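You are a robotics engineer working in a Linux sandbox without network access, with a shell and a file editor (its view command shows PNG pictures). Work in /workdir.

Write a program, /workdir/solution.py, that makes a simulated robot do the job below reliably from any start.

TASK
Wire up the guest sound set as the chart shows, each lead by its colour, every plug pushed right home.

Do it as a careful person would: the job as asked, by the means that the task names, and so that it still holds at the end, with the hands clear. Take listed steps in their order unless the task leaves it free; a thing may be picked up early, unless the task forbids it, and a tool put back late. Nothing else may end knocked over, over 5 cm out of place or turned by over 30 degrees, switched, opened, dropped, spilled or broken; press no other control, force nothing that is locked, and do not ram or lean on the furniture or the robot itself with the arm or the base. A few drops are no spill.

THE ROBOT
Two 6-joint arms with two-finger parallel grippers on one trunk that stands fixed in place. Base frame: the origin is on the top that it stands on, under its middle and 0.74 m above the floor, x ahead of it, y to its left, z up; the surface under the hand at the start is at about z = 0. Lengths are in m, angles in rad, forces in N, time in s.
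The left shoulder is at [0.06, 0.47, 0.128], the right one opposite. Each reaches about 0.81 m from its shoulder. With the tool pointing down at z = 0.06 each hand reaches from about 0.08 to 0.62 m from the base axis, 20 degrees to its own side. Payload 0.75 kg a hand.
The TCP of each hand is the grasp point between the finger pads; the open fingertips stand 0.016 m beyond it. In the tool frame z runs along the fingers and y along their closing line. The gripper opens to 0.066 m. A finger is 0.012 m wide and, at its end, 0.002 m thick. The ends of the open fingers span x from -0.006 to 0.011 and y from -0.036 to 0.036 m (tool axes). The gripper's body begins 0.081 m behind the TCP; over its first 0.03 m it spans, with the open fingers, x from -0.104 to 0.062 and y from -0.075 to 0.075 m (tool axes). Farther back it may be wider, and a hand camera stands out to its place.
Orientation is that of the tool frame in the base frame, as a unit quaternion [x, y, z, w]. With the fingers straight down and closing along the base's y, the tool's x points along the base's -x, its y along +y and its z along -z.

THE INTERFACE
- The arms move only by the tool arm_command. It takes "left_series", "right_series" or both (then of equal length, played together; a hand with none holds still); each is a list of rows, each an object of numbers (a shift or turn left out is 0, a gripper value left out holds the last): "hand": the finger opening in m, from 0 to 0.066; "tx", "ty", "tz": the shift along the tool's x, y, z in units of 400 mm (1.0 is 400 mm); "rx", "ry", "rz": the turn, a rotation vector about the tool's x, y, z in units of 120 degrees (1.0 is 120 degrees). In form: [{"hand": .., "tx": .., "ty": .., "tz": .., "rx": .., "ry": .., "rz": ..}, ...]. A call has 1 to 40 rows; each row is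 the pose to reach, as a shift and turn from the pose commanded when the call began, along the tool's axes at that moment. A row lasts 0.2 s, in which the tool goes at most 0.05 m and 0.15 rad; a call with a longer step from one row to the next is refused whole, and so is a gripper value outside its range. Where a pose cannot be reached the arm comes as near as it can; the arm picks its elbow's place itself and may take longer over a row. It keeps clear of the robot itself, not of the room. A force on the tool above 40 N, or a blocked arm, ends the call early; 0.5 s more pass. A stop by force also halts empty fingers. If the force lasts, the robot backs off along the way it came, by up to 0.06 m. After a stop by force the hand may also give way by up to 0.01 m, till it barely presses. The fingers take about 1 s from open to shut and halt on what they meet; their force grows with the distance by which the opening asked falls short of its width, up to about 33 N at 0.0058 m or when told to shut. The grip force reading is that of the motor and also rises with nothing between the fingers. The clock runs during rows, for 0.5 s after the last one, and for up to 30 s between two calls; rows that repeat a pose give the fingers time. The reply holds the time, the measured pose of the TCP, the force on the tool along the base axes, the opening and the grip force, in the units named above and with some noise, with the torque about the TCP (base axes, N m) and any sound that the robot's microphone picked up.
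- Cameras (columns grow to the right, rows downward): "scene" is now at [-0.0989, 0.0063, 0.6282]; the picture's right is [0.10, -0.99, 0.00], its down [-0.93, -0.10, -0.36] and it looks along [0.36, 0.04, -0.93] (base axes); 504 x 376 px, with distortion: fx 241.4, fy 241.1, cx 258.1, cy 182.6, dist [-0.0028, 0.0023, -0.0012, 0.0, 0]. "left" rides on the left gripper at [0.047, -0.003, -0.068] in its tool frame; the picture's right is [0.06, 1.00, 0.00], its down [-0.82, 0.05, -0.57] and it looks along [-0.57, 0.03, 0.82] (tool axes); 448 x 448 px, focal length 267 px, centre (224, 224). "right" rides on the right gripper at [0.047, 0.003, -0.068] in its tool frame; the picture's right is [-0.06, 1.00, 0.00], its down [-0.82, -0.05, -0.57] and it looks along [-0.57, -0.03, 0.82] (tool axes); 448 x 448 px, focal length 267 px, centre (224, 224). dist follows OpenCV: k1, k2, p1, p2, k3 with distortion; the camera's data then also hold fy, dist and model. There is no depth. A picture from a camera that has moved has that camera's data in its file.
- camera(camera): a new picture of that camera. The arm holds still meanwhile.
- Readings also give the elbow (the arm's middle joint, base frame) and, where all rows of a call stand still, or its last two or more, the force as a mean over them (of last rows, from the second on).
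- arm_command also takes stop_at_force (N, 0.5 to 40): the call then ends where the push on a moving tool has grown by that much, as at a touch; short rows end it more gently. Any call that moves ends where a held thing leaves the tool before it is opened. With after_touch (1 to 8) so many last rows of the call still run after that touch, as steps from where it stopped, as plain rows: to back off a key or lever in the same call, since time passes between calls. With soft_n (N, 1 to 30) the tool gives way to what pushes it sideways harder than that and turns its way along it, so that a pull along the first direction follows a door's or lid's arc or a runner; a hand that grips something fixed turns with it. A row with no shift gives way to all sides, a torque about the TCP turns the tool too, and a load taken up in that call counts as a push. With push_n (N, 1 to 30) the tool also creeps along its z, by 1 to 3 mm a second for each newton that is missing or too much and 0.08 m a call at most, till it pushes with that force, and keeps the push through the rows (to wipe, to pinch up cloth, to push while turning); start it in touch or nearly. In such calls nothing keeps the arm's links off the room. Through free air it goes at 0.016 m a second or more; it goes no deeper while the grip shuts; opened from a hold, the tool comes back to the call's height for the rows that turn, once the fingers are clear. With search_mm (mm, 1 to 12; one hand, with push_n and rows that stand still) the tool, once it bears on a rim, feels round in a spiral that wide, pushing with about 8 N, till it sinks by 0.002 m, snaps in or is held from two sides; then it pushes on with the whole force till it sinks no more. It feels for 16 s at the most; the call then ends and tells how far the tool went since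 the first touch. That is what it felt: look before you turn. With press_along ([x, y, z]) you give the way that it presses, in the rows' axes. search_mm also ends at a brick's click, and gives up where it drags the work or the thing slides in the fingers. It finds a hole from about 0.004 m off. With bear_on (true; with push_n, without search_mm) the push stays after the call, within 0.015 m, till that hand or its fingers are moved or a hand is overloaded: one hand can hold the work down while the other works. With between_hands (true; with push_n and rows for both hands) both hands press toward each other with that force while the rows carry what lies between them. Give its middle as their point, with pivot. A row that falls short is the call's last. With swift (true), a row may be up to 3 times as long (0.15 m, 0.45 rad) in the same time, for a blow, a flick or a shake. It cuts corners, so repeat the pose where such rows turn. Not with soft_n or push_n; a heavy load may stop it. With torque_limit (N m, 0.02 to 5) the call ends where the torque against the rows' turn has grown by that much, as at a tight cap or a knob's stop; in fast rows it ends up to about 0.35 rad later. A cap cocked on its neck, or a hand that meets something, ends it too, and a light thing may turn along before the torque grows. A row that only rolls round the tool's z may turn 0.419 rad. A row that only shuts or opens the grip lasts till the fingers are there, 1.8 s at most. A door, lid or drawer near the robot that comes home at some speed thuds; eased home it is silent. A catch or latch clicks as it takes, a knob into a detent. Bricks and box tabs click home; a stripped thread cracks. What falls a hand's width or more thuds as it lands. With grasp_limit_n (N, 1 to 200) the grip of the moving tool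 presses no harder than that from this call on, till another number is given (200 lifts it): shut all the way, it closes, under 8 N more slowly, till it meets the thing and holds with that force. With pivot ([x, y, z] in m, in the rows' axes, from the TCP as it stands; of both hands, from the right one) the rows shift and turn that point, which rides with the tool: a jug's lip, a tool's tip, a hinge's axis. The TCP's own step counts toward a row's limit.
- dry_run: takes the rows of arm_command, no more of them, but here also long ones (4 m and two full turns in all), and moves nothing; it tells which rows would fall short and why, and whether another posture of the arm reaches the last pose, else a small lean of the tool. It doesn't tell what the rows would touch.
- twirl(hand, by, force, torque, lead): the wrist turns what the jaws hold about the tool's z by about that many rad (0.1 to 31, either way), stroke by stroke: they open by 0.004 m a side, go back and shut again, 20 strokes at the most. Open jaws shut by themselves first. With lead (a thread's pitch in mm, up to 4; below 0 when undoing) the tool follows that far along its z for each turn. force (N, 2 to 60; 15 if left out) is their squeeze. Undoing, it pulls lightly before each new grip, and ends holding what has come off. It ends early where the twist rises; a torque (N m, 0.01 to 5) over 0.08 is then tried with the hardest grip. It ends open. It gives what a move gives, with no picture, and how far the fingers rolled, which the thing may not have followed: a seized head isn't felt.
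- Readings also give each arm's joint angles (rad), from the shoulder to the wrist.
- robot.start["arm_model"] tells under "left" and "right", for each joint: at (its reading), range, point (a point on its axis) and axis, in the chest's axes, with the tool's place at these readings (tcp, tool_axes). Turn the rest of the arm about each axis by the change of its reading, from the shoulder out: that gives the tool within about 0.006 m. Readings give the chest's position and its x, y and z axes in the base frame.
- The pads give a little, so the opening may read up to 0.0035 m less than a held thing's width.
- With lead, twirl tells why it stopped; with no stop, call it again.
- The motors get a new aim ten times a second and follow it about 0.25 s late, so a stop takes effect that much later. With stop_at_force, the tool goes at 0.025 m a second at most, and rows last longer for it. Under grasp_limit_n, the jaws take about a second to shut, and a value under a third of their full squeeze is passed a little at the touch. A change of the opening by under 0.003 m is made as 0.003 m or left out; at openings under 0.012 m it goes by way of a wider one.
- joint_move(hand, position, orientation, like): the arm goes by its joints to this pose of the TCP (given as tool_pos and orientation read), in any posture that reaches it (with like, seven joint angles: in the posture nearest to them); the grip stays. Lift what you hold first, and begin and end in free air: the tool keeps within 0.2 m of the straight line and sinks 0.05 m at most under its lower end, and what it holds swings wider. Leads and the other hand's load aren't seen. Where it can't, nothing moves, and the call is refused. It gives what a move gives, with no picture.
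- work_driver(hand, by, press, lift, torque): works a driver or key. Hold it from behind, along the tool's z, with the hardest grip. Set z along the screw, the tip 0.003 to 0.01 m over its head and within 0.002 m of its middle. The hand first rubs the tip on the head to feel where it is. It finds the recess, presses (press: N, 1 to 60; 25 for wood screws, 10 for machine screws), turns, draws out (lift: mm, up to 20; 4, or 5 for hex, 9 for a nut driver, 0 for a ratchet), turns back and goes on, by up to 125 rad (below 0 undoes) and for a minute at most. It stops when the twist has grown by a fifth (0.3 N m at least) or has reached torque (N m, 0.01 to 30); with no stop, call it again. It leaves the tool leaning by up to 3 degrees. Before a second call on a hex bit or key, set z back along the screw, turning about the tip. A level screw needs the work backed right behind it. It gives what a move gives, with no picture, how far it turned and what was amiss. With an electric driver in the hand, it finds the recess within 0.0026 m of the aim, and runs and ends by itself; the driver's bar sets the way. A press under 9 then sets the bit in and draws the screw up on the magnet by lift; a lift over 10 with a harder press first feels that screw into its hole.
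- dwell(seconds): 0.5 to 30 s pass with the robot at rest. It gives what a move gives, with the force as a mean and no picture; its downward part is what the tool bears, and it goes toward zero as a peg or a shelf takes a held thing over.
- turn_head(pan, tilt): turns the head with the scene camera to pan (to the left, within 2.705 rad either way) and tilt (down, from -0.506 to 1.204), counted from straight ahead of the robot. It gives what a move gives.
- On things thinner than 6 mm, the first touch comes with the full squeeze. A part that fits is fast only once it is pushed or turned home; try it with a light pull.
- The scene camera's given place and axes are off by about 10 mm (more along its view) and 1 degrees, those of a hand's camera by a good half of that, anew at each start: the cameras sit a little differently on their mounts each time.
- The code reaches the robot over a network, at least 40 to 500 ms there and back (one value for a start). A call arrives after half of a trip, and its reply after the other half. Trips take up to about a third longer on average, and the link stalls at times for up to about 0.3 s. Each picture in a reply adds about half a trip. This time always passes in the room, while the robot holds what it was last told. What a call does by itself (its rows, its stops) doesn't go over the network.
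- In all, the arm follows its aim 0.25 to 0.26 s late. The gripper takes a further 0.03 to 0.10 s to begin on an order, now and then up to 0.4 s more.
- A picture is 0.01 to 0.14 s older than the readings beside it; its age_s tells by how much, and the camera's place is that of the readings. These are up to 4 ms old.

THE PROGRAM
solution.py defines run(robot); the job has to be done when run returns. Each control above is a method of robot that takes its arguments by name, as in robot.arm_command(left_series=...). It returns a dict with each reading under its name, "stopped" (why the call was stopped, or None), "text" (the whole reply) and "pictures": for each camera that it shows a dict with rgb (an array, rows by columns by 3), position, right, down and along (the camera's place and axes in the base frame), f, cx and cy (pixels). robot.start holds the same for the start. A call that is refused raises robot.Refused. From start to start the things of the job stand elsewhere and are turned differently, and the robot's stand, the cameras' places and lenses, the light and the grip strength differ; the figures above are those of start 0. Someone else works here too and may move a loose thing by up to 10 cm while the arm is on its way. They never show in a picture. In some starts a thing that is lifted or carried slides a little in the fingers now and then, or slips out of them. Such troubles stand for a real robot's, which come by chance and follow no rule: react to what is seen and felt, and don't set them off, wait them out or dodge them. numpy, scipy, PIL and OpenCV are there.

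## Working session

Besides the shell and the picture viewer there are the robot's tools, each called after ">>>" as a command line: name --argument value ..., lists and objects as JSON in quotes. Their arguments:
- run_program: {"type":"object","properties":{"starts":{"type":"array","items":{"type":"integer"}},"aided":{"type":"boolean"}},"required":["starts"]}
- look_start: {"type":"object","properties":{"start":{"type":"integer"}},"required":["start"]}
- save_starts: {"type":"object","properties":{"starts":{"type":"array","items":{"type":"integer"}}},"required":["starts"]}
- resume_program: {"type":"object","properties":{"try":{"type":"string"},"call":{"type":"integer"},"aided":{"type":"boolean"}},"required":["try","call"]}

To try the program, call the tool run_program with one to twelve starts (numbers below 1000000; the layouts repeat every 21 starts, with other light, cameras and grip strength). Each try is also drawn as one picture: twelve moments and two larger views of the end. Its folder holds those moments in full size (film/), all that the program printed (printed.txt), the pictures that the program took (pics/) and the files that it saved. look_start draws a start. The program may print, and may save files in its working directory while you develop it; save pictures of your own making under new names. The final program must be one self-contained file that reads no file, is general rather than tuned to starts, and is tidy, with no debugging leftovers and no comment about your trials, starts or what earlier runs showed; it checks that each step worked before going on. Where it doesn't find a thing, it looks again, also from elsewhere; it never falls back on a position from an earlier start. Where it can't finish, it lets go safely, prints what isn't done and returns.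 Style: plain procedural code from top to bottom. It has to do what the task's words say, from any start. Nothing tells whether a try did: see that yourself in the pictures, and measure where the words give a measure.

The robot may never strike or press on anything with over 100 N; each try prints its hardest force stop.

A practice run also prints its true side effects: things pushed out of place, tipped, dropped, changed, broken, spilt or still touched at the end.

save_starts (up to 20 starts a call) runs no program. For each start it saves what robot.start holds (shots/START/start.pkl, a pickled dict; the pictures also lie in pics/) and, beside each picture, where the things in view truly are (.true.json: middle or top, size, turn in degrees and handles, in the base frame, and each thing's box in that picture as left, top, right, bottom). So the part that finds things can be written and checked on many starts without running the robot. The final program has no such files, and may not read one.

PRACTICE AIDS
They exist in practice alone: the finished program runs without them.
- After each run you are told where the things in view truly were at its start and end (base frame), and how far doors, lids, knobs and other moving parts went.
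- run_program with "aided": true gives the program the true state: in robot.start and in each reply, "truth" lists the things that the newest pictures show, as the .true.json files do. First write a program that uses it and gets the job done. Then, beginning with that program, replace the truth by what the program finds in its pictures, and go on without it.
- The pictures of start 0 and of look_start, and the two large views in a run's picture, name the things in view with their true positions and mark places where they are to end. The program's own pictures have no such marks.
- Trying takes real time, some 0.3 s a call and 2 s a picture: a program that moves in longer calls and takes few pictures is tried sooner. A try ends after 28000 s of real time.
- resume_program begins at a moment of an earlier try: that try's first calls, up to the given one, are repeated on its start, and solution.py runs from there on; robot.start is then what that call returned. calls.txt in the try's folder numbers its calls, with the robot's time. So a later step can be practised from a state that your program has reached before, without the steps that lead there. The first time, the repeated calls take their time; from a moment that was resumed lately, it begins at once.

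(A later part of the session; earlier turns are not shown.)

```bash
cd /workdir && cat src/20_edges.py src/30_fingers.py src/40_world.py
```

```text
# ---------------------------------------------------------------- pictures

def make_view(picture):
    """A picture with its camera's place: R holds the picture's right, down and viewing direction."""
    rgb = picture["rgb"].astype(np.float32)
    axes = np.column_stack([picture["right"], picture["down"], picture["along"]])
    return SimpleNamespace(rgb=rgb, smooth=cv2.GaussianBlur(rgb, (0, 0), 0.7), f=picture["f"],
                           centre=np.array([picture["cx"], picture["cy"]]) - 0.5,
                           p=np.array(picture["position"], float), R=Rotation.from_matrix(axes).as_matrix())


def pixels(view, points):
    """Where points, given in the camera's own frame, show in the picture."""
    return points[..., :2] / np.maximum(points[..., 2:], 1e-3) * view.f + view.centre


def sample(image, uv):
    uv = uv.astype(np.float32)
    return cv2.remap(image, uv[..., 0], uv[..., 1], cv2.INTER_LINEAR, borderMode=cv2.BORDER_REPLICATE)


def in_picture(view, uv, border=2):
    rows, columns = view.rgb.shape[:2]
    return np.all((uv > border) & (uv < np.array([columns, rows]) - 1 - border), axis=-1)


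def find_edges(image, uv, normals, reach, signed):
    """Offset (px) and strength of the best edge on each normal; signed edges fall along it."""
    steps = np.arange(-reach - 1.5, reach + 1.51, 0.5)
    along = normals[:, ::-1] * [1, -1]
    line = uv[:, None] + steps[:, None] * normals[:, None]
    profile = sum(sample(image, line + k * along[:, None]) for k in (-1.0, 0.0, 1.0)) / 3
    fall = (profile[:, :-2] - profile[:, 2:]).reshape(len(uv), len(steps) - 2, -1)
    slope = np.maximum(fall.sum(2), 0) if signed else np.linalg.norm(fall, axis=2)
    peak = (slope[:, 1:-1] >= slope[:, :-2]) & (slope[:, 1:-1] > slope[:, 2:])
    score = peak * slope[:, 1:-1] * np.exp(-0.5 * (steps[2:-2] / (0.8 * reach + 0.5)) ** 2)
    k, n = score.argmax(1), np.arange(len(uv))
    a, b, c = slope[n, k], slope[n, k + 1], slope[n, k + 2]
    return steps[k + 2] + 0.25 * (a - c) / np.minimum(a - 2 * b + c, -1e-6), np.where(score[n, k] > 0, b, 0.0)


def fit_outline(view, outline, groups, start, prior, reaches, hidden=None):
    """Moves a model's parameters till its outline lies on the picture's edges.

    outline(x) gives, for each group, points and outward normals in the camera's frame and which of them
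    count; a group is (image, signed, least edge strength, pixel noise). prior(x) gives further residuals.
    Returns the parameters, their covariance and each group's (points on an edge, points in view).
    """
    x = np.array(start, float)
    for reach in reaches:
        marks, support = [], []
        for (points, normals, valid), (image, signed, least, noise) in zip(outline(x), groups):
            uv = pixels(view, points)
            normal = unit(pixels(view, points + 1e-4 * normals) - uv + 1e-12)
            valid = valid & in_picture(view, uv) & (points[:, 2] > 0.02)
            if hidden is not None:
                valid &= sample(hidden, uv[None])[0] < 0.01
            offset, strength = find_edges(image, uv, normal, reach, signed)
            weight = valid * np.clip(strength / least - 0.5, 0, 1)
            marks.append((uv + offset[:, None] * normal, normal, weight, np.full(len(uv), noise)))
            support.append((int(np.sum((weight > 0.3) & (np.abs(offset) < 0.5 + noise))), int(valid.sum())))
        goal, normal, weight, noise = (np.concatenate(part) for part in zip(*marks))

        def residuals(y):
            uv = pixels(view, np.concatenate([part[0] for part in outline(y)]))
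            return np.r_[((uv - goal) * normal).sum(1) / noise, prior(y)]

        miss = residuals(x)
        jacobian = np.column_stack([(residuals(x + 1e-6 * e) - miss) / 1e-6 for e in np.eye(len(x))])
        step = np.zeros(len(x))
        for _ in range(5):
            rest = (miss + jacobian @ step)[:len(goal)] * noise
            w = np.r_[weight / (1 + (rest / (0.3 * reach + 0.2)) ** 2) ** 2, np.ones(len(miss) - len(goal))]
            information = jacobian.T @ (jacobian * w[:, None])
            step = -np.linalg.solve(information, jacobian.T @ (w * miss))
        x += step
    return x, np.linalg.inv(information), support


def edge_grain(image, hidden):
    """The edges' directions as doubled angles, so that clutter cancels out."""
    gx, gy = np.atleast_3d(cv2.Sobel(image, -1, 1, 0) / 8, cv2.Sobel(image, -1, 0, 1) / 8)
    grain = np.dstack([(gx * gx - gy * gy).sum(2), 2 * (gx * gy).sum(2)])
    return grain * ((1 - hidden) / ((gx * gx + gy * gy).sum(2) + 0.06))[..., None]


def search_outline(view, grain, outline, mean, cov, count, keep=4):
    """The likeliest few parameter sets, by drawing ever closer round those that lie best on edges."""
    root, rng = np.linalg.cholesky(cov), np.random.default_rng(1)
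    points, normals, valid = joined(outline(mean))
    valid = np.flatnonzero(valid & in_picture(view, pixels(view, points), -40))
    valid = valid[::1 + len(valid) // 130]
    if len(valid) < 10:
        return [mean]
    uv = pixels(view, points[valid])
    normal = unit(pixels(view, (points + 1e-4 * normals)[valid]) - uv + 1e-12)
    want = np.column_stack([normal[:, 0] ** 2 - normal[:, 1] ** 2, 2 * normal[:, 0] * normal[:, 1]])
    slope = np.array([(joined(outline(mean + 1e-3 * column))[0] - points)[valid] / 1e-3 for column in root.T])
    spread = np.sqrt(((pixels(view, points[valid] + 0.01 * slope) - uv) ** 2).sum((0, 2)).mean()) / 0.01
    draws = 1.3 * rng.standard_normal((count, len(mean)))
    for blur in (4.0, 3.0, 2.3, 1.8, 1.4, 1.0):
        field = cv2.copyMakeBorder(cv2.GaussianBlur(grain, (0, 0), blur) * blur, 1, 1, 1, 1, cv2.BORDER_CONSTANT)
        moved = points[valid].astype(np.float32) + np.tensordot(draws.astype(np.float32), slope.astype(np.float32), 1)
        score = (sample(field, pixels(view, moved) + 1) * want).sum((1, 2)) - 0.25 * (draws ** 2).sum(1)
        best = draws[np.argsort(-score)[:200]]
        shake = rng.standard_normal((6000, len(mean))) * rng.uniform(0.3, 3, (6000, 1)) * min(0.3, blur / spread)
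        draws = np.vstack([best, np.repeat(best, 30, axis=0) + shake])
    found = [best[0]]
    for draw in best:
        if len(found) < keep and all(np.abs(np.tensordot(draw - other, slope, 1)).max() > 0.004 for other in found):
            found.append(draw)
    return [mean + root @ draw for draw in found]


def straight_edge(a, b, outward, count):
    """Points from a to b (camera frame) with the normals that show them as an outline."""
    points = a + (b - a) * ((np.arange(count) + 0.5) / count)[:, None]
    normal = unit(np.cross(a, b))
    return points, np.tile(normal * np.sign(normal @ outward), (count, 1)), np.ones(count, bool)


def joined(parts):
    return tuple(np.concatenate(part) for part in zip(*parts))


def circle(centre, u, v, radius, count):
    """A circle in the plane of u and v; its normals lie square to it as the camera sees it."""
    angle = np.arange(count)[:, None] * 2 * np.pi / count
    radial = np.cos(angle) * u + np.sin(angle) * v
    points = centre + radius * radial
    normals = unit(np.cross(points, np.cos(angle) * v - np.sin(angle) * u))
    return points, normals * np.sign((normals * radial).sum(1))[:, None], np.ones(count, bool)


def grazing(a, b, radius):
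    """Where the sight grazes a rounded edge, from an eye a and b beyond its two faces; and whether it does."""
    angle = np.arctan2(b, a) + np.sign(a - b) * np.arccos(np.minimum(1.0, radius / np.hypot(a, b)))
    return np.cos(angle), np.sin(angle), (np.cos(angle) > 0.02) & (np.sin(angle) > 0.02)


def rounded_box(R, t, low, high, radius, counts):
    """The silhouette of a box with rounded edges whose frame is R, t in the camera's frame."""
    low, high, eye, parts = np.add(low, radius), np.subtract(high, radius), -R.T @ t, []
    for axis, count in enumerate(counts):
        i, j = (axis + 1) % 3, (axis + 2) % 3
        si, sj = np.repeat([[-1, -1, 1, 1], [-1, 1, -1, 1]], count, axis=1)
        points, normals = np.empty((4 * count, 3)), np.zeros((4 * count, 3))
        points[:, axis] = low[axis] + (high[axis] - low[axis]) * np.tile(np.arange(count) + 0.5, 4) / count
        points[:, i], points[:, j] = np.where(si > 0, high[i], low[i]), np.where(sj > 0, high[j], low[j])
        cos, sin, seen = grazing(si * (eye[i] - points[:, i]), sj * (eye[j] - points[:, j]), radius)
        normals[:, i], normals[:, j] = si * cos, sj * sin
        parts.append(((points + radius * normals) @ R.T + t, normals @ R.T, seen))
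    return joined(parts)


def flanks(R, t, back, front, count):
    """The two sides of a cone round the frame's x; back and front are (x, radius)."""
    eye, slope = -R.T @ t, (front[1] - back[1]) / (front[0] - back[0])
    spread = np.arccos(np.clip((back[1] + slope * (eye[0] - back[0])) / np.hypot(eye[1], eye[2]), -1, 1))
    angle = np.arctan2(eye[2], eye[1]) + np.repeat([spread, -spread], count)
    x = back[0] + (front[0] - back[0]) * np.tile(np.arange(count) + 0.5, 2) / count
    radial = np.cos(angle)[:, None] * R[:, 1] + np.sin(angle)[:, None] * R[:, 2]
    points = t + x[:, None] * R[:, 0] + (back[1] + slope * (x - back[0]))[:, None] * radial
    return points, radial, np.ones(2 * count, bool)


def rim(R, t, x, way, radius, rounding, count):
    """The silhouette of the rounded end, at x and facing this way, of a cylinder round the frame's x."""
    angle = (np.arange(count)[:, None] + 0.5) * 2 * np.pi / count
    radial, outward = np.cos(angle) * R[:, 1] + np.sin(angle) * R[:, 2], way * R[:, 0]
    points = t + x * R[:, 0] - rounding * outward + (radius - rounding) * radial
    cos, sin, seen = grazing(-(points * radial).sum(1), -points @ outward, rounding)
    normals = cos[:, None] * radial + sin[:, None] * outward
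    return points + rounding * normals, normals, seen


def clear_of(part, a, b, radius):
    """The part without the points whose line of sight passes a rod from a to b."""
    rays, rod = unit(part[0]), a + np.linspace(0, 1, 12)[:, None] * (b - a)
    return part[0], part[1], part[2] & ((rod ** 2).sum(1) - (rays @ rod.T) ** 2 > radius ** 2).all(1)


# ---------------------------------------------------------------- the hand's camera and fingers

def finger_corners(mount, gap, side):
    """A finger's outline, from its far edge round the tip to its near ridge, in the camera's frame."""
    return ((FINGER + [0, gap / 2, 0]) * [1, side, 1] - mount[0]) @ mount[1]


def finger_outline(mount, gap):
    parts = []
    for side in (1, -1):
        far, toe, heel, near = finger_corners(mount, gap, side)
        outward = -(far + near)
        parts += [straight_edge(far, 0.97 * toe + 0.03 * far, outward, 14),
                  straight_edge(0.88 * toe + 0.12 * heel, 0.12 * toe + 0.88 * heel, outward, 6),
                  straight_edge(0.97 * heel + 0.03 * near, near, outward, 14)]
    return joined(parts)


def finger_mask(view, mount, gap, margin=3):
    mask = np.zeros(view.rgb.shape[:2], np.uint8)
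    for side in (1, -1):
        far, toe, heel, near = pixels(view, finger_corners(mount, gap, side))
        far, near = toe + 900 * unit(far - toe), heel + 900 * unit(near - heel)
        cv2.fillPoly(mask, [np.round([far, toe, heel, near, far + near - toe]).astype(np.int32)], 1)
    return cv2.dilate(mask, np.ones((2 * margin + 1,) * 2, np.uint8)).astype(np.float32)


def fit_mount(view, given, gap):
    """The camera's true place and axes in the tool frame, from the outline of the dark fingers; or None."""
    dark = -np.sqrt(view.smooth.mean(2))
    points, normals, _ = finger_outline(given, gap)
    normal = unit(pixels(view, points + 1e-4 * normals) - pixels(view, points))
    grid = np.stack(np.meshgrid(*[np.arange(-0.016, 0.0161, 0.0016)] * 3), -1).reshape(-1, 3)
    uv = pixels(view, points - (grid @ given[1])[:, None])
    contrast = np.clip(sample(dark, uv - 4 * normal) - sample(dark, uv + 4 * normal), -1, 3) * in_picture(view, uv)
    mount_of = lambda x: (given[0] + x[3:], given[1] @ turn(x[:3]))
    x, _, support = fit_outline(view, lambda x: [finger_outline(mount_of(x), gap)], [(dark, True, 0.4, 0.6)],
                                np.r_[0, 0, 0, grid[contrast.sum(1).argmax()]],
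                                lambda x: x / np.repeat([0.007, 0.005], 3), (7, 5, 3, 2, 2))
    return mount_of(x) if support[0][0] > 0.6 * support[0][1] > 20 else None


# ---------------------------------------------------------------- where the hands and the boxes are
# One filter holds each joint's offset from its reading and each box's x, y and heading.

def new_bot(robot):
    bot = SimpleNamespace(robot=robot, jobs=[], scene_shift=np.zeros(3), state=np.zeros(12 + 3 * len(BOXES)), cov=np.eye(12 + 3 * len(BOXES)))
    bot.arms = {name: new_arm(bot, name) for name in ("left", "right")}
    bot.boxes = {name: SimpleNamespace(name=name, slots=12 + 3 * i + np.arange(3), **sizes)
                 for i, (name, sizes) in enumerate(BOXES.items())}
    note(bot, robot.start)
    for arm in bot.arms.values():
        place = forward(arm, np.array([arm.at[0], 0.2, 1.6, 0.0, 1.3, 1.1]))[2][:3]
        loose = np.diag(np.radians([2.0, 2.0, 2.0, 4.0, 2.5, 3.5]) ** -2)
        bot.cov[np.ix_(arm.slots, arm.slots)] = np.linalg.inv(loose + place.T @ place / 0.009 ** 2)
    return bot


def loosen(bot, slots, spread):
    bot.cov[slots, slots] += np.square(spread)


def set_box(bot, box, place, spread):
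    bot.state[box.slots] = place
    bot.cov[box.slots, :] = bot.cov[:, box.slots] = 0.0
    loosen(bot, box.slots, spread)


def box_pose(place):
    return np.array([place[0], place[1], 0.0]), turn(UP * place[2])


def socket_pose(bot, box, y):
    p, R = box_pose(bot.state[box.slots])
    return p + R @ [0.0, y, SOCKET_HEIGHT], R


def camera_pose(arm, q):
    p, R = forward(arm, q)[:2]
    return p + R @ arm.mount[0], R @ arm.mount[1]


def hand_view(bot, arm, picture):
    view = make_view(picture)
    view.q, view.wood, view.hidden = arm.q, arm.wood, finger_mask(view, arm.mount, arm.gap)
    view.p, view.R = camera_pose(arm, true_joints(bot, arm))
    travel = 0.0 if arm.seen_at is None else np.abs(arm.q - arm.seen_at).max()
    loosen(bot, arm.slots, 0.0007 + 0.004 * min(1.0, travel / 0.4))
    arm.seen_at = arm.q
    return view


def look(bot, arm):
    return hand_view(bot, arm, bot.robot.camera(camera=arm.name)["pictures"][arm.name])


def box_outline(box, R, t):
    """Silhouette, socket rings and socket holes of a box whose frame is R, t in the camera's frame."""
    rings, holes = [], []
    for _, y, kind in box.sockets:
        centre, (wide, high) = t + R @ [0.0, y, SOCKET_HEIGHT], KINDS[kind].hole
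        rings.append(circle(centre, R[:, 1], R[:, 2], box.ring, 28))
        if KINDS[kind].flat:
            for a, b, count in ((wide * R[:, 1], high * R[:, 2], 6), (0.7 * high * R[:, 2], wide * R[:, 1], 2)):
                holes += [straight_edge(centre + s * b - 0.85 * a, centre + s * b + 0.85 * a, s * b, count) for s in (1, -1)]
        else:
            holes.append(circle(centre, R[:, 1], R[:, 2], wide, 12))
    body = rounded_box(R, t, [0.0, -box.width / 2, 0.0], [BOX_DEPTH, box.width / 2, box.height], BOX_ROUNDING,
                       (12, int(box.width / 0.006), 10))
    return [body, joined(rings), joined(holes)]


def see_box(bot, arm, view, box, draws=3000, least=10):
    """Fits a box to a hand's picture and, if it fits, takes that into the filter."""
    slots = np.r_[arm.slots, box.slots]
    mean, cov = bot.state[slots], bot.cov[np.ix_(slots, slots)]
    whiten = np.linalg.inv(np.linalg.cholesky(cov))

    def outline(x):
        (eye, axes), (p, R) = camera_pose(arm, view.q + x[:6]), box_pose(x[6:])
        return box_outline(box, axes.T @ R, axes.T @ (p - eye))

    light = view.smooth.mean(2)
    groups = [(view.smooth, False, 9, 1.0), (light, True, 5, 0.5), (-light, True, 8, 0.7)]
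    fits = [fit_outline(view, outline, groups, start, lambda x: whiten @ (x - mean), (5, 4, 3, 2, 2), view.hidden)
            for start in search_outline(view, edge_grain(np.sqrt(view.smooth), view.hidden), outline, mean, cov, draws)]
    x, after, (body, rings, holes) = max(fits, key=lambda fit: sum(2 * hits - count for hits, count in fit[2]))
    view.report = (body, rings, holes, float(np.linalg.norm(whiten @ (x - mean))), outline(x))
    if body[0] < 0.6 * body[1] - 6 or rings[0] + holes[0] < max(least, 0.55 * (rings[1] + holes[1])):
        return False
    gain = bot.cov[:, slots] @ whiten.T @ whiten
    bot.state = bot.state + gain @ (x - mean)
    bot.cov = bot.cov + gain @ (after - cov) @ gain.T
    view.p, view.R = camera_pose(arm, view.q + x[:6])
    return True
```

```bash
cd /workdir && cat src/50_plugs.py src/55_scene.py src/60_room.py src/70_boxes.py
```

```text
# ---------------------------------------------------------------- plugs and cords in pictures

def world_pixels(view, points):
    return pixels(view, (np.asarray(points) - view.p) @ view.R)


def chroma(rgb):
    logs = np.log(np.maximum(rgb, 0) + 6)
    return logs[..., [0, 2]] - logs[..., [1]]


def table_colour(view):
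    """The usual colour of the table before the boxes, which shows this camera's colour cast."""
    x, y = np.meshgrid(np.arange(0.08, 0.4, 0.005), np.arange(-0.35, 0.5, 0.005))
    uv = world_pixels(view, np.dstack([x, y, 0 * x]))
    rgb = sample(view.smooth, uv)[in_picture(view, uv)]
    return np.median(chroma(rgb[rgb.sum(1) > 0.6 * np.percentile(rgb.sum(1), 90)]), axis=0)


def colour_share(view, colour, least=0.5):
    """How surely each pixel has a lead's colour, from 0 to 1."""
    hue, shift = np.array(COLOURS[colour].hue), chroma(view.smooth) - view.wood
    along, aside = shift @ hue / (hue @ hue), np.abs(shift @ [hue[1], -hue[0]]) / (hue @ hue)
    return (np.clip((along - least) / 0.2 + 0.5, 0, 1) * np.clip((0.5 * along - aside) / 0.1, 0, 1)).astype(np.float32)


def cover(view, mask, points):
    """Marks the hull of these points, given in the camera's frame, in a mask."""
    if points[:, 2].max() > 0.02:
        hull = cv2.convexHull(np.clip(pixels(view, points), -3000, 3000).astype(np.int32))
        cv2.fillConvexPoly(mask, hull, 1.0)


def corners(pose, low, high):
    return np.stack(np.meshgrid(*zip(low, high)), -1).reshape(-1, 3) @ pose[1].T + pose[0]


def plug_corners(pose, kind, margin):
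    half = np.add(kind.across, margin)
    return corners(pose, np.r_[-BARREL - RELIEF - margin, -half], np.r_[margin, half])


def off_table(bot, view):
    """Where a picture shows boxes, what stands behind them, or plugs that are in already."""
    mask = np.zeros(view.rgb.shape[:2], np.float32)
    for box in bot.boxes.values():
        pose = box_pose(bot.state[box.slots])
        hull = corners(pose, [0.006, -box.width / 2, 0.0], [BOX_DEPTH, box.width / 2, box.height + 0.01])
        cover(view, mask, (hull - view.p) @ view.R)
    for job in bot.jobs:
        if job.done:
            cover(view, mask, (plug_corners(socket_pose(bot, job.box, job.y), job.kind, 0.005) - view.p) @ view.R)
    return mask


def table_grid(low, high, height, pitch):
    x, y = np.meshgrid(np.arange(low[0], high[0], pitch), np.arange(low[1], high[1], pitch))
    return np.dstack([x, y, np.full_like(x, height)])


def find_plugs(bot, view, colour, kind, low, high, least=0.5):
    """Plugs of a colour lying on the table between low and high, best first, as (score, pose)."""
    pitch, wide = 0.0015, kind.across[0]
    grid = table_grid(np.subtract(low, 0.04), np.add(high, 0.04), kind.across[1], pitch)
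    uv = world_pixels(view, grid)
    share = sample(colour_share(view, colour, least) * (1 - off_table(bot, view)), uv) * in_picture(view, uv)
    dx, dy = np.meshgrid(*[np.arange(-24, 25) * pitch] * 2)
    scores, headings = [], np.radians(np.arange(0, 360, 7.5))
    for heading in headings:
        along, aside = dx * np.cos(heading) + dy * np.sin(heading), np.abs(dy * np.cos(heading) - dx * np.sin(heading))
        zones = ((1.0, (np.abs(along) < 0.014) & (aside < wide - 0.0005)),
                 (0.3, (along < -0.017) & (along > -0.034) & (aside < 0.002)),
                 (-0.8, (np.abs(along + 0.007) < 0.025) & (np.abs(aside - wide - 0.005) < 0.0025)),
                 (-0.6, (along > 0.019) & (along < 0.03) & (aside < 0.004)))
        scores.append(cv2.filter2D(share, -1, sum(weight * zone / zone.sum() for weight, zone in zones)))
    best, way, found = np.max(scores, axis=0), np.argmax(scores, axis=0), []
    while len(found) < 4:
        at = np.unravel_index(best.argmax(), best.shape)
        if best[at] < 0.55:
            break
        heading = wrap(headings[way[at]])
        found.append((float(best[at]), (grid[at] + BARREL / 2 * level(heading), turn(UP * heading))))
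        away = (grid - grid[at]) @ turn(UP * heading)
        best[(np.abs(away[..., 0]) < 0.03) & (np.abs(away[..., 1]) < 1.7 * wide)] = 0.0
    return found


def plug_outline(kind, R, t):
    """The silhouette of a plug's coloured part, whose frame is R, t in the camera's frame."""
    (wide, high), at = kind.across, lambda x: t + x * R[:, 0]
    if kind.flat:
        barrel = rounded_box(R, t, [-BARREL, -wide, -high], [0.0, wide, high], 0.002, (14, 10, 4))
    else:
        barrel = joined([flanks(R, t, (0.0015 - BARREL, wide), (-0.0015, wide), 16),
                         rim(R, t, 0.0, 1, wide, 0.0013, 32), rim(R, t, -BARREL, -1, wide, 0.0013, 32)])
    relief = flanks(R, t, (-BARREL - RELIEF, 0.0027), (-BARREL, 0.004), 8)
    return joined([clear_of(barrel, at(-BARREL - 0.002), at(-BARREL - 0.02), 0.0044),
                   clear_of(relief, at(0.003 - BARREL), at(0.01 - BARREL), high + 0.0005)])


def fit_plug(view, colour, kind, pose, spread, hidden):
    """Fits a plug near a pose in the camera's frame; spread is in turns about and shifts along its axes.

    Returns the pose and the share of its outline that lies on edges.
    """
    middle = np.array([BARREL / 2, 0.0, 0.0])

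    def moved(x):
        R = pose[1] @ turn(x[:3])
        return pose[0] + pose[1] @ (x[3:] - middle) + R @ middle, R

    outline = lambda x: [plug_outline(kind, *moved(x)[::-1])]
    groups = [(view.smooth @ np.float32(COLOURS[colour].tint), True, 7, 0.5)]
    starts = search_outline(view, edge_grain(3 * colour_share(view, colour), hidden), outline, np.zeros(6),
                            np.diag(np.square(spread)), 4000, keep=2)
    fits = [fit_outline(view, outline, groups, start, lambda x: x / spread, (5, 4, 3, 2, 2), hidden) for start in starts]
    x, cov, [(hits, count)] = max(fits, key=lambda fit: 2 * fit[2][0][0] - fit[2][0][1])
    view.plug_report = (hits, count, x, np.sqrt(np.diag(cov)), outline(x))
    return moved(x), hits / max(count, 30)


def fit_lying(view, colour, kind, pose, slip):
    """Refines the pose of a plug that lies within slip of a guess; None if it is not there."""
    near = view.R.T @ (pose[0] - view.p), view.R.T @ pose[1]
    (t, R), share = fit_plug(view, colour, kind, near, np.array([0.06, 0.06, 0.04 + 15 * slip, slip, slip, 0.003]), view.hidden)
    return (view.p + view.R @ t, view.R @ R) if share > 0.65 else None


# ---------------------------------------------------------------- the head's camera

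def scene_view(bot):
    view = make_view(bot.robot.camera(camera="scene")["pictures"]["scene"])
    view.wood = table_colour(view)
    return view


def paint_share(view, paint):
    """How surely each pixel has a box's paint, judged against the table's colour and brightness."""
    shift, light = chroma(view.smooth) - view.wood, view.smooth.sum(2) + 1
    table = sample(light, world_pixels(view, table_grid((0.1, -0.3), (0.3, 0.35), 0.0, 0.005)))
    bright = np.log(light / np.median(table))
    ramp = lambda value, low, high: np.clip((value - low) / (high - low), 0, 1)
    share = {"green": ramp(shift @ [-0.9, -0.45], 0.12, 0.35), "orange": ramp(shift @ [0.5, -0.85], 0.15, 0.4),
             "black": ramp(bright, -0.45, -0.85) * ramp(shift @ [-0.9, -0.45], 0.35, 0.12),
             "grey": ramp(shift @ [-0.45, 0.89], 0.07, 0.17) * ramp(bright, -0.9, -0.6)}[paint]
    share = cv2.morphologyEx(share.astype(np.float32), cv2.MORPH_OPEN, np.ones((2, 2), np.uint8))
    return cv2.morphologyEx(share, cv2.MORPH_CLOSE, np.ones((5, 5), np.uint8))


def find_box(view, box, right, left):
    """A box's x, y and heading in the head's picture, with y between right and left; or None."""
    share, w, h = paint_share(view, box.paint), box.width / 2, box.height
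    across, steps = np.arange(0.005 - w, w, 0.01), np.linspace(0.1, 0.9, 4)
    inside = np.array([[s * BOX_DEPTH, y, h] for s in steps for y in across]
                      + [[0.0, y, s * h] for s in steps[:3] for y in across])
    outside = np.array([[-0.01, y, 0.0] for y in np.linspace(-w, w, 7)]
                       + [[s * BOX_DEPTH, side * (w + 0.01), 0.0] for s in steps for side in (1, -1)])
    grid, best = table_grid((0.2, right), (0.5, left), 0.0, 0.007).reshape(-1, 1, 3), (0.0, None)
    for heading in np.radians(np.arange(-24, 25, 8)):
        at = lambda points: sample(share, world_pixels(view, grid + points @ turn(UP * heading).T))
        score = at(inside).mean(1) - np.minimum(at(outside), at(outside + h * UP)).mean(1)
        best = max(best, (score.max(), np.r_[grid[score.argmax(), 0, :2], heading]), key=lambda pair: pair[0])
    if best[0] < 0.35:
        return None

    def outline(x):
        p, R = box_pose(x)
        return box_outline(box, view.R.T @ R, view.R.T @ (p - view.p))[:1]

    spread = np.array([0.006, 0.01, 0.12])
    start = search_outline(view, edge_grain(np.sqrt(view.smooth), 0 * share), outline, best[1], np.diag(spread ** 2), 2000)[0]
    return fit_outline(view, outline, [(view.smooth, False, 6, 1.0)], start, lambda x: (x - best[1]) / spread, (2, 2, 1))[0]


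def find_boxes(bot, view):
    """The boxes' places by name. The two pale boxes are told apart by the end of the row at which they stand."""
    places = {name: find_box(view, box, -0.45, 0.55) for name, box in bot.boxes.items() if box.paint != "grey"}
    if any(place is None for place in places.values()):
        return None
    ys = [place[1] for place in places.values()]
    places["jingle player"] = find_box(view, bot.boxes["jingle player"], max(ys) + 0.05, max(ys) + 0.27)
    places["field recorder"] = find_box(view, bot.boxes["field recorder"], min(ys) - 0.27, min(ys) - 0.05)
    return None if any(place is None for place in places.values()) else places


# ---------------------------------------------------------------- keeping clear

def block(low, high, pitch):
    steps = [np.linspace(a, b, int(np.ceil((b - a) / pitch)) + 1) for a, b in zip(low, high)]
    return np.stack(np.meshgrid(*steps), -1).reshape(-1, 3)


def hand_points(gap):
    """Points on the fingers, the gripper's body, its camera and the wrist, in the tool frame."""
    depth = np.arange(0.0, 0.098, 0.004)[:, None]
    x = 0.0007 - 0.365 * depth + np.linspace(0, 1, 4) * (0.0103 + 0.565 * depth)
    fingers = [np.dstack(np.broadcast_arrays(x, side * (gap / 2 + 0.002 + 0.42 * depth), 0.016 - depth)).reshape(-1, 3)
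               for side in (1, -1)]
    return np.vstack(fingers + [block((-0.104, -0.075, -0.111), (0.062, 0.075, -0.081), 0.03),
                                block((0.03, -0.025, -0.1), (0.075, 0.025, -0.05), 0.025),
                                block((-0.04, -0.04, -0.2), (0.04, 0.04, -0.12), 0.04)])


def room(bot, points):
    """How far the nearest of these points stays from the boxes, the plugs in them, the pole and the arms' feet."""
    x, y, z = points.T
    least = min((np.hypot(x, y) - np.interp(z, [0.058, 0.062, 0.1, 0.11], [0.05, 0.04, 0.04, 0.026])).min(),
                (np.hypot(x - 0.06, np.abs(y) - 0.47) - np.interp(z, [0.02, 0.03], [0.105, 0.07])).min())
    blocks = [(box_pose(bot.state[box.slots]), (front, -box.width / 2, -1.0), (BOX_DEPTH, box.width / 2, top))
              for box in bot.boxes.values() for front, top in ((0.0, box.height), (0.04, 0.08))]
    blocks += [(socket_pose(bot, job.box, job.y), (-0.05, -0.009, -1.0), (0.0, 0.009, 0.007)) for job in bot.jobs if job.done]
    for (p, R), low, high in blocks:
        local = (points - p) @ R
        beyond = np.maximum(low - local, local - high)
        least = min(least, (np.linalg.norm(np.maximum(beyond, 0), axis=1) + np.minimum(beyond.max(1), 0)).min())
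    return least


def elbow_in(arm, q):
    """The left upper arm must not swing far out to the side, where the wall is."""
    return arm.side < 0 or 0.3 * np.sin(-q[1]) * np.sin(q[0]) + 0.057 * abs(np.cos(q[0])) < ELBOW_ROOM


def reachable(arm, pose):
    away = heading_of(pose[0] - arm.point[0])
    roll = wrap(heading_of(pose[1][:, 1]) - np.pi / 2 - away)
    q = inverse(arm, *pose, np.array([-away * arm.side, 0.1, 1.8, 0.0, 1.2, roll]))
    return q is not None and elbow_in(arm, q)


def fits(bot, arm, pose, points, margin):
    return room(bot, pose[0] + points @ pose[1].T) >= margin and reachable(arm, pose)


def free_route(bot, arm, routes, points, margin=0.008):
    """The first of these lists of poses along which all stays clear; its ends may lie closer to things."""
    q = true_joints(bot, arm)
    room_at = lambda pose: room(bot, pose[0] + points @ pose[1].T)
    for route in routes:
        need = min(margin, room_at(tool_pose(bot, arm)) - 0.002, room_at(route[-1]) - 0.002)
        path = joint_path(arm, q, route, 0.015)
        if path and all((elbow_in(arm, step) or not elbow_in(arm, q)) and room_at(forward(arm, step)) >= need for step in path):
            return route
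    raise Trouble("the %s hand has no free way" % arm.name)


def raised(pose, height):
    return pose[0] + UP * max(0.0, height - pose[0][2]), pose[1]


def halfway(arm, a, b, height):
    """Poses in open space between two others, with the wrist in the middle of its range."""
    middle = np.clip((a[0] + b[0]) / 2, [0.2, -0.25, height], [0.25, 0.25, height])
    return [(p, tool_axes(heading_of(p - arm.point[0]), 0.0)) for p in (middle, np.array([0.22, 0.15 * arm.side, height]))]


def travel(bot, arm, goal, grip):
    """Takes the empty hand up, across and down to a pose."""
    here = tool_pose(bot, arm)
    routes = []
    for height in (TRAVEL_HEIGHT, 0.2):
        ends = [[raised(pose, height)] for pose in (here, goal)]
        slant = [[(pose[0] - pose[1][:, 2] * max(0.0, height - pose[0][2]), pose[1])] for pose in (here, goal)]
        for via in [[]] + [[pose] for pose in halfway(arm, here, goal, height)]:
            routes += [up + via + down + [goal] for up in (ends[0], slant[0]) for down in (ends[1], slant[1])]
    route = free_route(bot, arm, routes, hand_points(max(arm.gap, grip)))
    low_start = here[0][2] < TRAVEL_HEIGHT - 0.03 and grip > arm.gap + 0.005
    if not (move(bot, arm, route[:1]) and move(bot, arm, route[1:], grip) if low_start else move(bot, arm, route, grip)):
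        raise Trouble("the %s arm was stopped on its way" % arm.name)


def park(bot, arm):
    goal = np.array([0.3, 0.42 * arm.side, 0.26]), tool_axes(0.0, 0.0)
    if np.linalg.norm(tool_pose(bot, arm)[0] - goal[0]) > 0.03:
        travel(bot, arm, goal, 0.066)


def leanings(tilts, leans):
    """Pairs of tilt and lean in radians; the earlier in their lists, the sooner."""
    pairs = sorted((i + j, j, tilt, side * lean) for i, tilt in enumerate(tilts) for j, lean in enumerate(leans)
                   for side in ((1, -1) if lean else (1,)))
    return [np.radians(pair[2:]) for pair in pairs]


# ---------------------------------------------------------------- getting ready

def calibrate_hand(bot, arm):
    """Finds how the hand's camera sits on its mount, and its colour cast, over the bare table."""
    for x, y, heading in ((0.2, 0.22, -0.6), (0.22, 0.15, -1.2), (0.24, 0.28, -0.2)):
        travel(bot, arm, (np.array([x, y * arm.side, 0.15]), tool_axes(heading * arm.side, -0.1)), 0.034)
        view = make_view(bot.robot.camera(camera=arm.name)["pictures"][arm.name])
        given = arm.R.T @ (view.p - arm.p), arm.R.T @ view.R
        arm.mount, arm.wood = fit_mount(view, given, arm.gap), table_colour(view)
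        if arm.mount is not None:
            return
    arm.mount = given


def spot_boxes(bot):
    """The boxes' places as the head sees them, with both arms out of its way."""
    for arm in bot.arms.values():
        park(bot, arm)
    for pan, tilt in ((0.0, 1.08), (0.15, 0.95), (-0.15, 1.18)):
        bot.robot.turn_head(pan=pan, tilt=tilt)
        places = find_boxes(bot, scene_view(bot))
        if places is not None:
            return places
    raise Trouble("the five boxes are not to be seen")


def survey(bot, arm, box, y=0.0):
    """Measures a box with the empty hand's camera; if it is not where it was, the head looks for it first."""
    for back, up, again in ((0.07, 0.1, False), (0.09, 0.14, False), (0.07, 0.1, True), (0.1, 0.11, False)):
        if again:
            set_box(bot, box, spot_boxes(bot)[box.name] + bot.scene_shift, [0.01, 0.01, 0.05])
        p, R = socket_pose(bot, box, y)
        poses = [(p - (back - near) * R[:, 0] + (up + near) * UP, tool_axes(heading_of(R[:, 0]), tilt, lean))
                 for near in (0.0, 0.03) for tilt, lean in leanings((11, 4), (0, 8, 16))]
        pose = next((pose for pose in poses if fits(bot, arm, pose, hand_points(0.066), 0.01)), None)
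        if pose is not None:
            travel(bot, arm, pose, 0.066)
            view = look(bot, arm)
            if see_box(bot, arm, view, box, 30000):
                return view
            loosen(bot, box.slots, [0.012, 0.012, 0.06])
    raise Trouble("the %s is not to be found" % box.name)


def seat(bot, arm, box):
    """Slides a box back against the rail with the fingertips, so that it stands firm when a plug is pushed in."""
    p, R = box_pose(bot.state[box.slots])
    ahead, gap = level(0.0), 0.045
    tip = p - (0.012 + 0.03 * abs(R[1, 0])) * ahead + 0.021 * UP
    for tilt, lean in leanings((27, 22), (0, 7, 14, 21)):
        axes = tool_axes(0.0, tilt, lean)
        pose = tip - axes @ PAD + UP * gap / 2 * abs(np.sin(lean)), axes
        if fits(bot, arm, pose, hand_points(gap), 0.002):
            break
    else:
        return
    travel(bot, arm, pose, gap)
    start = tool_pose(bot, arm)[0]
    for _ in range(8):
        last = tool_pose(bot, arm)[0]
        reply = press(bot, arm, axes.T @ ahead, box.slides_at, 6)
        if reply["stopped"] or (tool_pose(bot, arm)[0] - last) @ ahead < 0.002 or (last - start) @ ahead > 0.11:
            break
    p_tool, axes = tool_pose(bot, arm)
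    set_box(bot, box, [(p_tool + axes @ FINGER[1])[0], p[1] + (p_tool - start)[1], 0.0], [0.004, 0.01, 0.07])
    shift(bot, arm, 0.015 * UP - 0.015 * ahead)


def prepare(bot):
    places = spot_boxes(bot)
    for name, box in bot.boxes.items():
        set_box(bot, box, places[name], [0.007, 0.008, 0.045])
    for axis in (12, 13):
        bot.cov[axis::3, axis::3] += 0.013 ** 2
    for arm, names in zip(bot.arms.values(), (("mic preamp", "audio interface", "jingle player"),
                                              ("headphone amp", "field recorder"))):
        calibrate_hand(bot, arm)
        for name in names:
            survey(bot, arm, bot.boxes[name])
            bot.scene_shift += (bot.state[bot.boxes[name].slots] - places[name]) * [1, 1, 0] / len(places)
        for name in names:
            seat(bot, arm, bot.boxes[name])
            survey(bot, arm, bot.boxes[name])
        park(bot, arm)
```

```bash
cd /workdir && cat dev/logger.py dev/ld.py dev/show.py dev/x6.py dev/x6a.py dev/x7.py dev/base.py
```

```text
import pickle, time, traceback, functools
np.set_printoptions(precision=1, suppress=True, linewidth=200)
LOG=[]; DBG=open('dbg.txt','w')
def dbg(*a): print('[%d]'%(len(LOG)-1),*a,file=DBG,flush=True)
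class Spy:
    def __init__(s,robot):
        s._r=robot; s.Refused=robot.Refused; s.truth=robot.start.get('truth'); s.n=0
        s.start={k:v for k,v in robot.start.items() if k!='truth'}; LOG.append(dict(robot.start,call='start'))
    def __getattr__(s,name):
        if name.startswith('__'): raise AttributeError(name)
        def f(**kw):
            s.n+=1
            r=getattr(s._r,name)(**kw); LOG.append(dict(r,call=name,args=kw,n=s.n))
            if 'truth' in r: s.truth=r['truth']
            if r.get('stopped'): dbg('STOP',r['stopped'][:110])
            if r.get('heard'): dbg('HEARD',r['heard'])
            for l in r.get('text','').split('\n'):
                if 'lean' in l or 'short' in l: dbg('TEXT',l[:160])
            return r
        return f
def dump():
    for r in LOG:
        for c in r.get('pictures',{}).values(): c['png']=cv2.imencode('.png',c['rgb'])[1]; del c['rgb']
    pickle.dump(LOG,open('log.pkl','wb'))
def keep(view,tag):
    r=[r for r in LOG if r.get('pictures')][-1]; r['tag']=(r.get('tag','')+' '+tag).strip(); r['view']={k:v for k,v in vars(view).items() if k in('report','plug_report','p','R','wood')}
def hook(name,after=None,before=None):
    if name not in globals(): return
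    f=globals()[name]
    def g(*a,**k):
        if before: before(*a,**k)
        try: r=f(*a,**k)
        except Trouble as e: dbg('TROUBLE in',name,e); raise
        if after: after(r,*a,**k)
        return r
    globals()[name]=g
def _box(r,bot,arm,view,box,*a,**k):
    keep(view,box.name[:6]+('' if r else ' FAIL')); view.box_ok=r
    if arm.held is None or not r: dbg('see_box',box.name,r,view.report[:3],'%.1f'%view.report[3],bot.state[box.slots]*[1000,1000,57.3])
hook('see_box',_box)
hook('fit_plug',lambda r,view,colour,*a,**k:keep(view,'%s %d/%d'%(colour,*view.plug_report[:2])))
hook('seat',before=lambda bot,arm,box:dbg('SEAT',box.name))
hook('press',lambda r,bot,arm,along,force,*a,**k:dbg(' press',force,arm.p*1000,arm.force))
hook('travel'); hook('survey')
import pickle,cv2,numpy as np,glob
def load(run):
    L=pickle.load(open(f'/workdir/runs/{run}/log.pkl','rb'))
    for r in L:
        for c in r.get('pictures',{}).values():
            if 'png' in c: c['rgb']=cv2.imdecode(c['png'],1)
    return L
def pics(L):
    out=[]; last={}
    for r in L:
        last={**last,**r}
        for n,c in r.get('pictures',{}).items():
            out.append(dict(c,cam=n,tag=r.get('tag',''),truth=r.get('truth'),read=last,n=r.get('n',0)))
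    return out
def bgr(c): return np.ascontiguousarray(c['rgb'][...,::-1])
def sheet(ims,cols,path='/workdir/view/m.png',scale=1):
    ims=[cv2.resize(i,None,fx=scale,fy=scale,interpolation=cv2.INTER_CUBIC if scale>1 else cv2.INTER_AREA) if scale!=1 else i for i in ims]
    H=max(i.shape[0] for i in ims);W=max(i.shape[1] for i in ims)
    ims=[cv2.copyMakeBorder(i,0,H-i.shape[0],0,W-i.shape[1],0) for i in ims]
    while len(ims)%cols: ims.append(np.zeros_like(ims[0]))
    cv2.imwrite(path,np.vstack([np.hstack(ims[k:k+cols]) for k in range(0,len(ims),cols)]))
def up(im): return im[::-1,::-1].copy()
def label(im,s,y=14): cv2.putText(im,str(s),(3,y),0,0.45,(0,0,0),3); cv2.putText(im,str(s),(3,y),0,0.45,(255,255,0),1); return im
# usage: show.py run cols scale [crop x0 y0 x1 y1 (upright)] -- indices/tags
exec(open('/workdir/dev/base.py').read())
run,cols,sc=sys.argv[1],int(sys.argv[2]),float(sys.argv[3]); rest=sys.argv[4:]; crop=None
if rest and rest[0]=='crop': crop=list(map(int,rest[1:5])); rest=rest[5:]
L=[r for r in load(run) if r.get('pictures') and r['call']=='camera']
if not rest: print([(r['n'],r.get('tag','')) for r in L]); sys.exit()
want=[]
for a in rest:
    if '-' in a and a.replace('-','').isdigit(): lo,hi=map(int,a.split('-')); want+=[r for r in L if lo<=r['n']<=hi]
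    elif a.isdigit(): want+=[r for r in L if r['n']==int(a)]
    else: want+=[r for r in L if r.get('tag','').startswith(a)]
ims=[]
for r in want:
    (cam,c),=r['pictures'].items(); v=make_view(c); im=cv2.resize(np.clip(255*(bgr(c)/255)**.8,0,255).astype('u1'),None,fx=sc,fy=sc,interpolation=cv2.INTER_CUBIC if sc>1 else cv2.INTER_AREA)
    V=r.get('view',{})
    if 'report' in V:
        for p,col in zip(V['report'][4],[(0,255,255),(0,0,255),(0,255,0)]): draw(im,v,p,col,sc)
    if 'plug_report' in V: draw(im,v,V['plug_report'][4][0],(255,255,0),sc)
    if cam!='scene':
        im=up(im)
        if crop: im=im[int(crop[1]*sc):int(crop[3]*sc),int(crop[0]*sc):int(crop[2]*sc)].copy()
    ims.append(label(im,'%d %s'%(r['n'],r.get('tag',''))))
sheet(ims,cols)
TILT=np.radians(15)
def tool_for(pose,held):
    R=pose[1]@held[1].T; return pose[0]-R@held[0],R
def settle(bot,arm,pose,grip=None,via=(),tol=0.0012,tries=2):
    move(bot,arm,list(via)+[pose],grip)
    for _ in range(tries):
        if np.linalg.norm(tool_pose(bot,arm)[0]-pose[0])<tol: break
        move(bot,arm,[pose],grip)
def see_held(bot,arm,view,job,spread):
    m=arm.mount; near=(m[1].T@(arm.held[0]-m[0]),m[1].T@arm.held[1])
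    (t,R),share=fit_plug(view,job.colour,job.kind,near,np.array(spread),finger_mask(view,m,arm.gap,1))
    arm.held=(m[0]+m[1]@t,m[1]@R)
    cover(view,view.hidden,plug_corners((t,R),job.kind,0.002))
    cover(view,view.hidden,corners((t,R),[0,-job.kind.hole[0],-job.kind.hole[1]],[job.kind.pin+.0005,*job.kind.hole]))
    return share
def miss(bot,arm,job):
    p,R=tool_pose(bot,arm); s,S=socket_pose(bot,job.box,job.y); a=R@arm.held[1]
    return S.T@(p+R@arm.held[0]+a[:,0]*job.kind.pin-s),turn_of(S.T@a)
def shot(tag,view):
    LOG[-1]['tag']=tag; LOG[-1]['view']={k:v for k,v in vars(view).items() if k in('report','plug_report','p','R')}
def true_of(robot,name): return [t for t in robot.truth if t['name']==name]
def setup(robot):
    bot=new_bot(robot); bot.jobs=[]
    for a in bot.arms.values(): move(bot,a,[(np.array([0.30,0.42*a.side,0.26]),tool_axes(0,0))])
    robot.turn_head(pan=0.0,tilt=1.08); robot.camera(camera='scene'); LOG[-1]['tag']='scene'; bot.tr=robot.truth
    for n,b in bot.boxes.items():
        t=[t for r in LOG for t in r.get('truth') or [] if t['name']==n][0]; H=np.radians(t['yaw']+90); set_box(bot,b,np.r_[(np.array(t['centre'])-.05*level(H))[:2],H],[.008,.008,.04])
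    return bot
def calibrate(bot,arm,names):
    move(bot,arm,[(np.array([0.2,0.25*arm.side,0.16]),tool_axes(-0.3*arm.side,0))],0.034)
    pic=bot.robot.camera(camera=arm.name)['pictures'][arm.name]; v=make_view(pic)
    arm.mount=fit_mount(v,(arm.R.T@(v.p-arm.p),arm.R.T@v.R),arm.gap); arm.wood=table_colour(v)
    for n in names:
        b=bot.boxes[n]; s,S=socket_pose(bot,b,0.05*arm.side*(n=='audio interface'))
        move(bot,arm,[(s-.07*S[:,0]+.1*UP,tool_axes(heading_of(S[:,0]),.2))],.066)
        v=look(bot,arm); print(n,see_box(bot,arm,v,b,20000),v.report[:4]); shot('survey',v)
def pick(bot,arm,job,c,H):
    move(bot,arm,[(c+.13*UP+0.0*level(H),tool_axes(H,0.05))],.066)
    v=look(bot,arm); F=find_plugs(bot,v,job.colour,job.kind,c[:2]-.1,c[:2]+.1)
    pose=min([p for s,p in F if s>1],key=lambda p:np.linalg.norm(p[0]-c)); pose=fit_lying(v,job.colour,job.kind,pose,.003); shot('high',v)
    gap=2*job.kind.across[0]+.016
    def grasp(pose):
        H=heading_of(pose[1][:,0]); R=tool_axes(H,TILT); c=pose[0]*[1,1,0]-.016*level(H)
        return c-R@[.006,0,.016]+UP*(.0013+.0010),R
    g=grasp(pose); settle(bot,arm,(g[0]+.025*UP,g[1]),gap,tries=0)
    v=look(bot,arm); pose=fit_lying(v,job.colour,job.kind,pose,.004); shot('low',v); print('plug z',pose[0][2],v.plug_report[:2])
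    g=grasp(pose); g=(g[0]+UP*(pose[0][2]-job.kind.across[1])*.5,g[1]); settle(bot,arm,g,gap); print('grasp miss',(tool_pose(bot,arm)[0]-g[0])*1000,arm.force)
    p,R=tool_pose(bot,arm); arm.held=(R.T@(pose[0]-p)*[1,0,1],R.T@pose[1])
    set_grip(bot,arm,0); print('gap',arm.gap)
    move(bot,arm,[(p+.03*UP,R)])
    for k in range(2):
        v=look(bot,arm); sh=see_held(bot,arm,v,job,[.01,.1,.05,.003,.001,.003]); shot('held',v)
        print('held',arm.held[0]*1000,np.degrees(turn_of(tool_axes(0,TILT)@arm.held[1])),v.plug_report[:2],'sd',np.degrees(v.plug_report[3][:3]),v.plug_report[3][3:]*1000)
def measure(bot,arm,job,tag):
    v=look(bot,arm); sh=see_held(bot,arm,v,job,[.005,.02,.01,.001,.0005,.001]); ok=see_box(bot,arm,v,job.box); shot(tag,v); m=miss(bot,arm,job)
    print(' ',tag,ok,v.report[:3],v.plug_report[:2],'tip',(m[0]*1000).round(1),np.degrees(m[1]).round(1),'held',(arm.held[0]*1000).round(1),'F',arm.force)
    return m
def aim(bot,arm,job,off):
    s,S=socket_pose(bot,job.box,job.y); return tool_for((s-(job.kind.pin+off)*S[:,0],S),arm.held)
def bring(bot,arm,job):
    g=aim(bot,arm,job,.035); p,R=tool_pose(bot,arm)
    move(bot,arm,[(p+.02*UP,R),(g[0]+.025*UP,g[1]),g]); measure(bot,arm,job,'35')
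    move(bot,arm,[aim(bot,arm,job,.012)]); measure(bot,arm,job,'12')
    for k in range(5):
        move(bot,arm,[aim(bot,arm,job,.004-.0005*k)]); m=measure(bot,arm,job,'4')
        if np.hypot(*m[0][1:])<.0006: break
def run(robot):
    try: main(Spy(robot))
    finally: dump()
def main(robot):
    bot=setup(robot); arm=bot.arms['left']; calibrate(bot,arm,['mic preamp','audio interface'])
    for i,(bn,y) in enumerate((('mic preamp',0),('audio interface',.03))):
        job=SimpleNamespace(colour='red',kind=KINDS['jack'],box=bot.boxes[bn],y=y,done=False); bot.jobs.append(job)
        t=sorted([t for t in bot.tr if t['name']=='red plug'],key=lambda t:-t['centre'][0])[i]
        pick(bot,arm,job,np.array(t['centre']),np.radians(t['yaw']+90)); bring(bot,arm,job)
        for off in (-.003,-.01,-.017,-.024,-.03,-.033,-.036):
            r=move(bot,arm,[aim(bot,arm,job,off)],step=.003); print('push',off,r['stopped'],[l for l in r['text'].split('\n') if 'click' in l or 'sound' in l or 'hear' in l])
            measure(bot,arm,job,'in %d'%(-off*1000)); print('     ',[(t['centre'],t['yaw']) for t in true_of(robot,bn)],[(t['centre'],t['tilt']) for t in true_of(robot,'red plug')])
        set_grip(bot,arm,.034); p,R=tool_pose(bot,arm); move(bot,arm,[(p+.03*UP,R),(p+.08*UP-[.03,0,0],R)],.034); job.done=True
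        v=look(bot,arm); see_box(bot,arm,v,job.box); shot('after',v)
def run(robot):
    robot=Spy(robot)
    try:
        bot=new_bot(robot); prepare(bot); dbg(np.degrees(bot.state[:12]),bot.scene_shift*1000); scene_view(bot)
    finally: dump()
import sys,glob; sys.path.insert(0,'/workdir/dev')
from ld import *
exec(''.join(open(f).read() for f in sorted(glob.glob('/workdir/src/[0-9]*.py'))))
from scipy.optimize import least_squares
np.set_printoptions(precision=2,suppress=True,linewidth=200)
def draw(im,view,part,col=(0,255,255),sc=1):
    pts,_,valid=part
    for u in pixels(view,pts[valid]):
        if np.all(np.abs(u)<2000): cv2.circle(im,(int(round((u[0]+.5)*sc*16-8)),int(round((u[1]+.5)*sc*16-8))),12,col,-1,cv2.LINE_AA,4)
    return im
def fakebot(L):
    bot=SimpleNamespace(robot=SimpleNamespace(start=L[0]),arms={}); bot.arms={n:new_arm(bot,n) for n in('left','right')}; note(bot,L[0]); return bot
```

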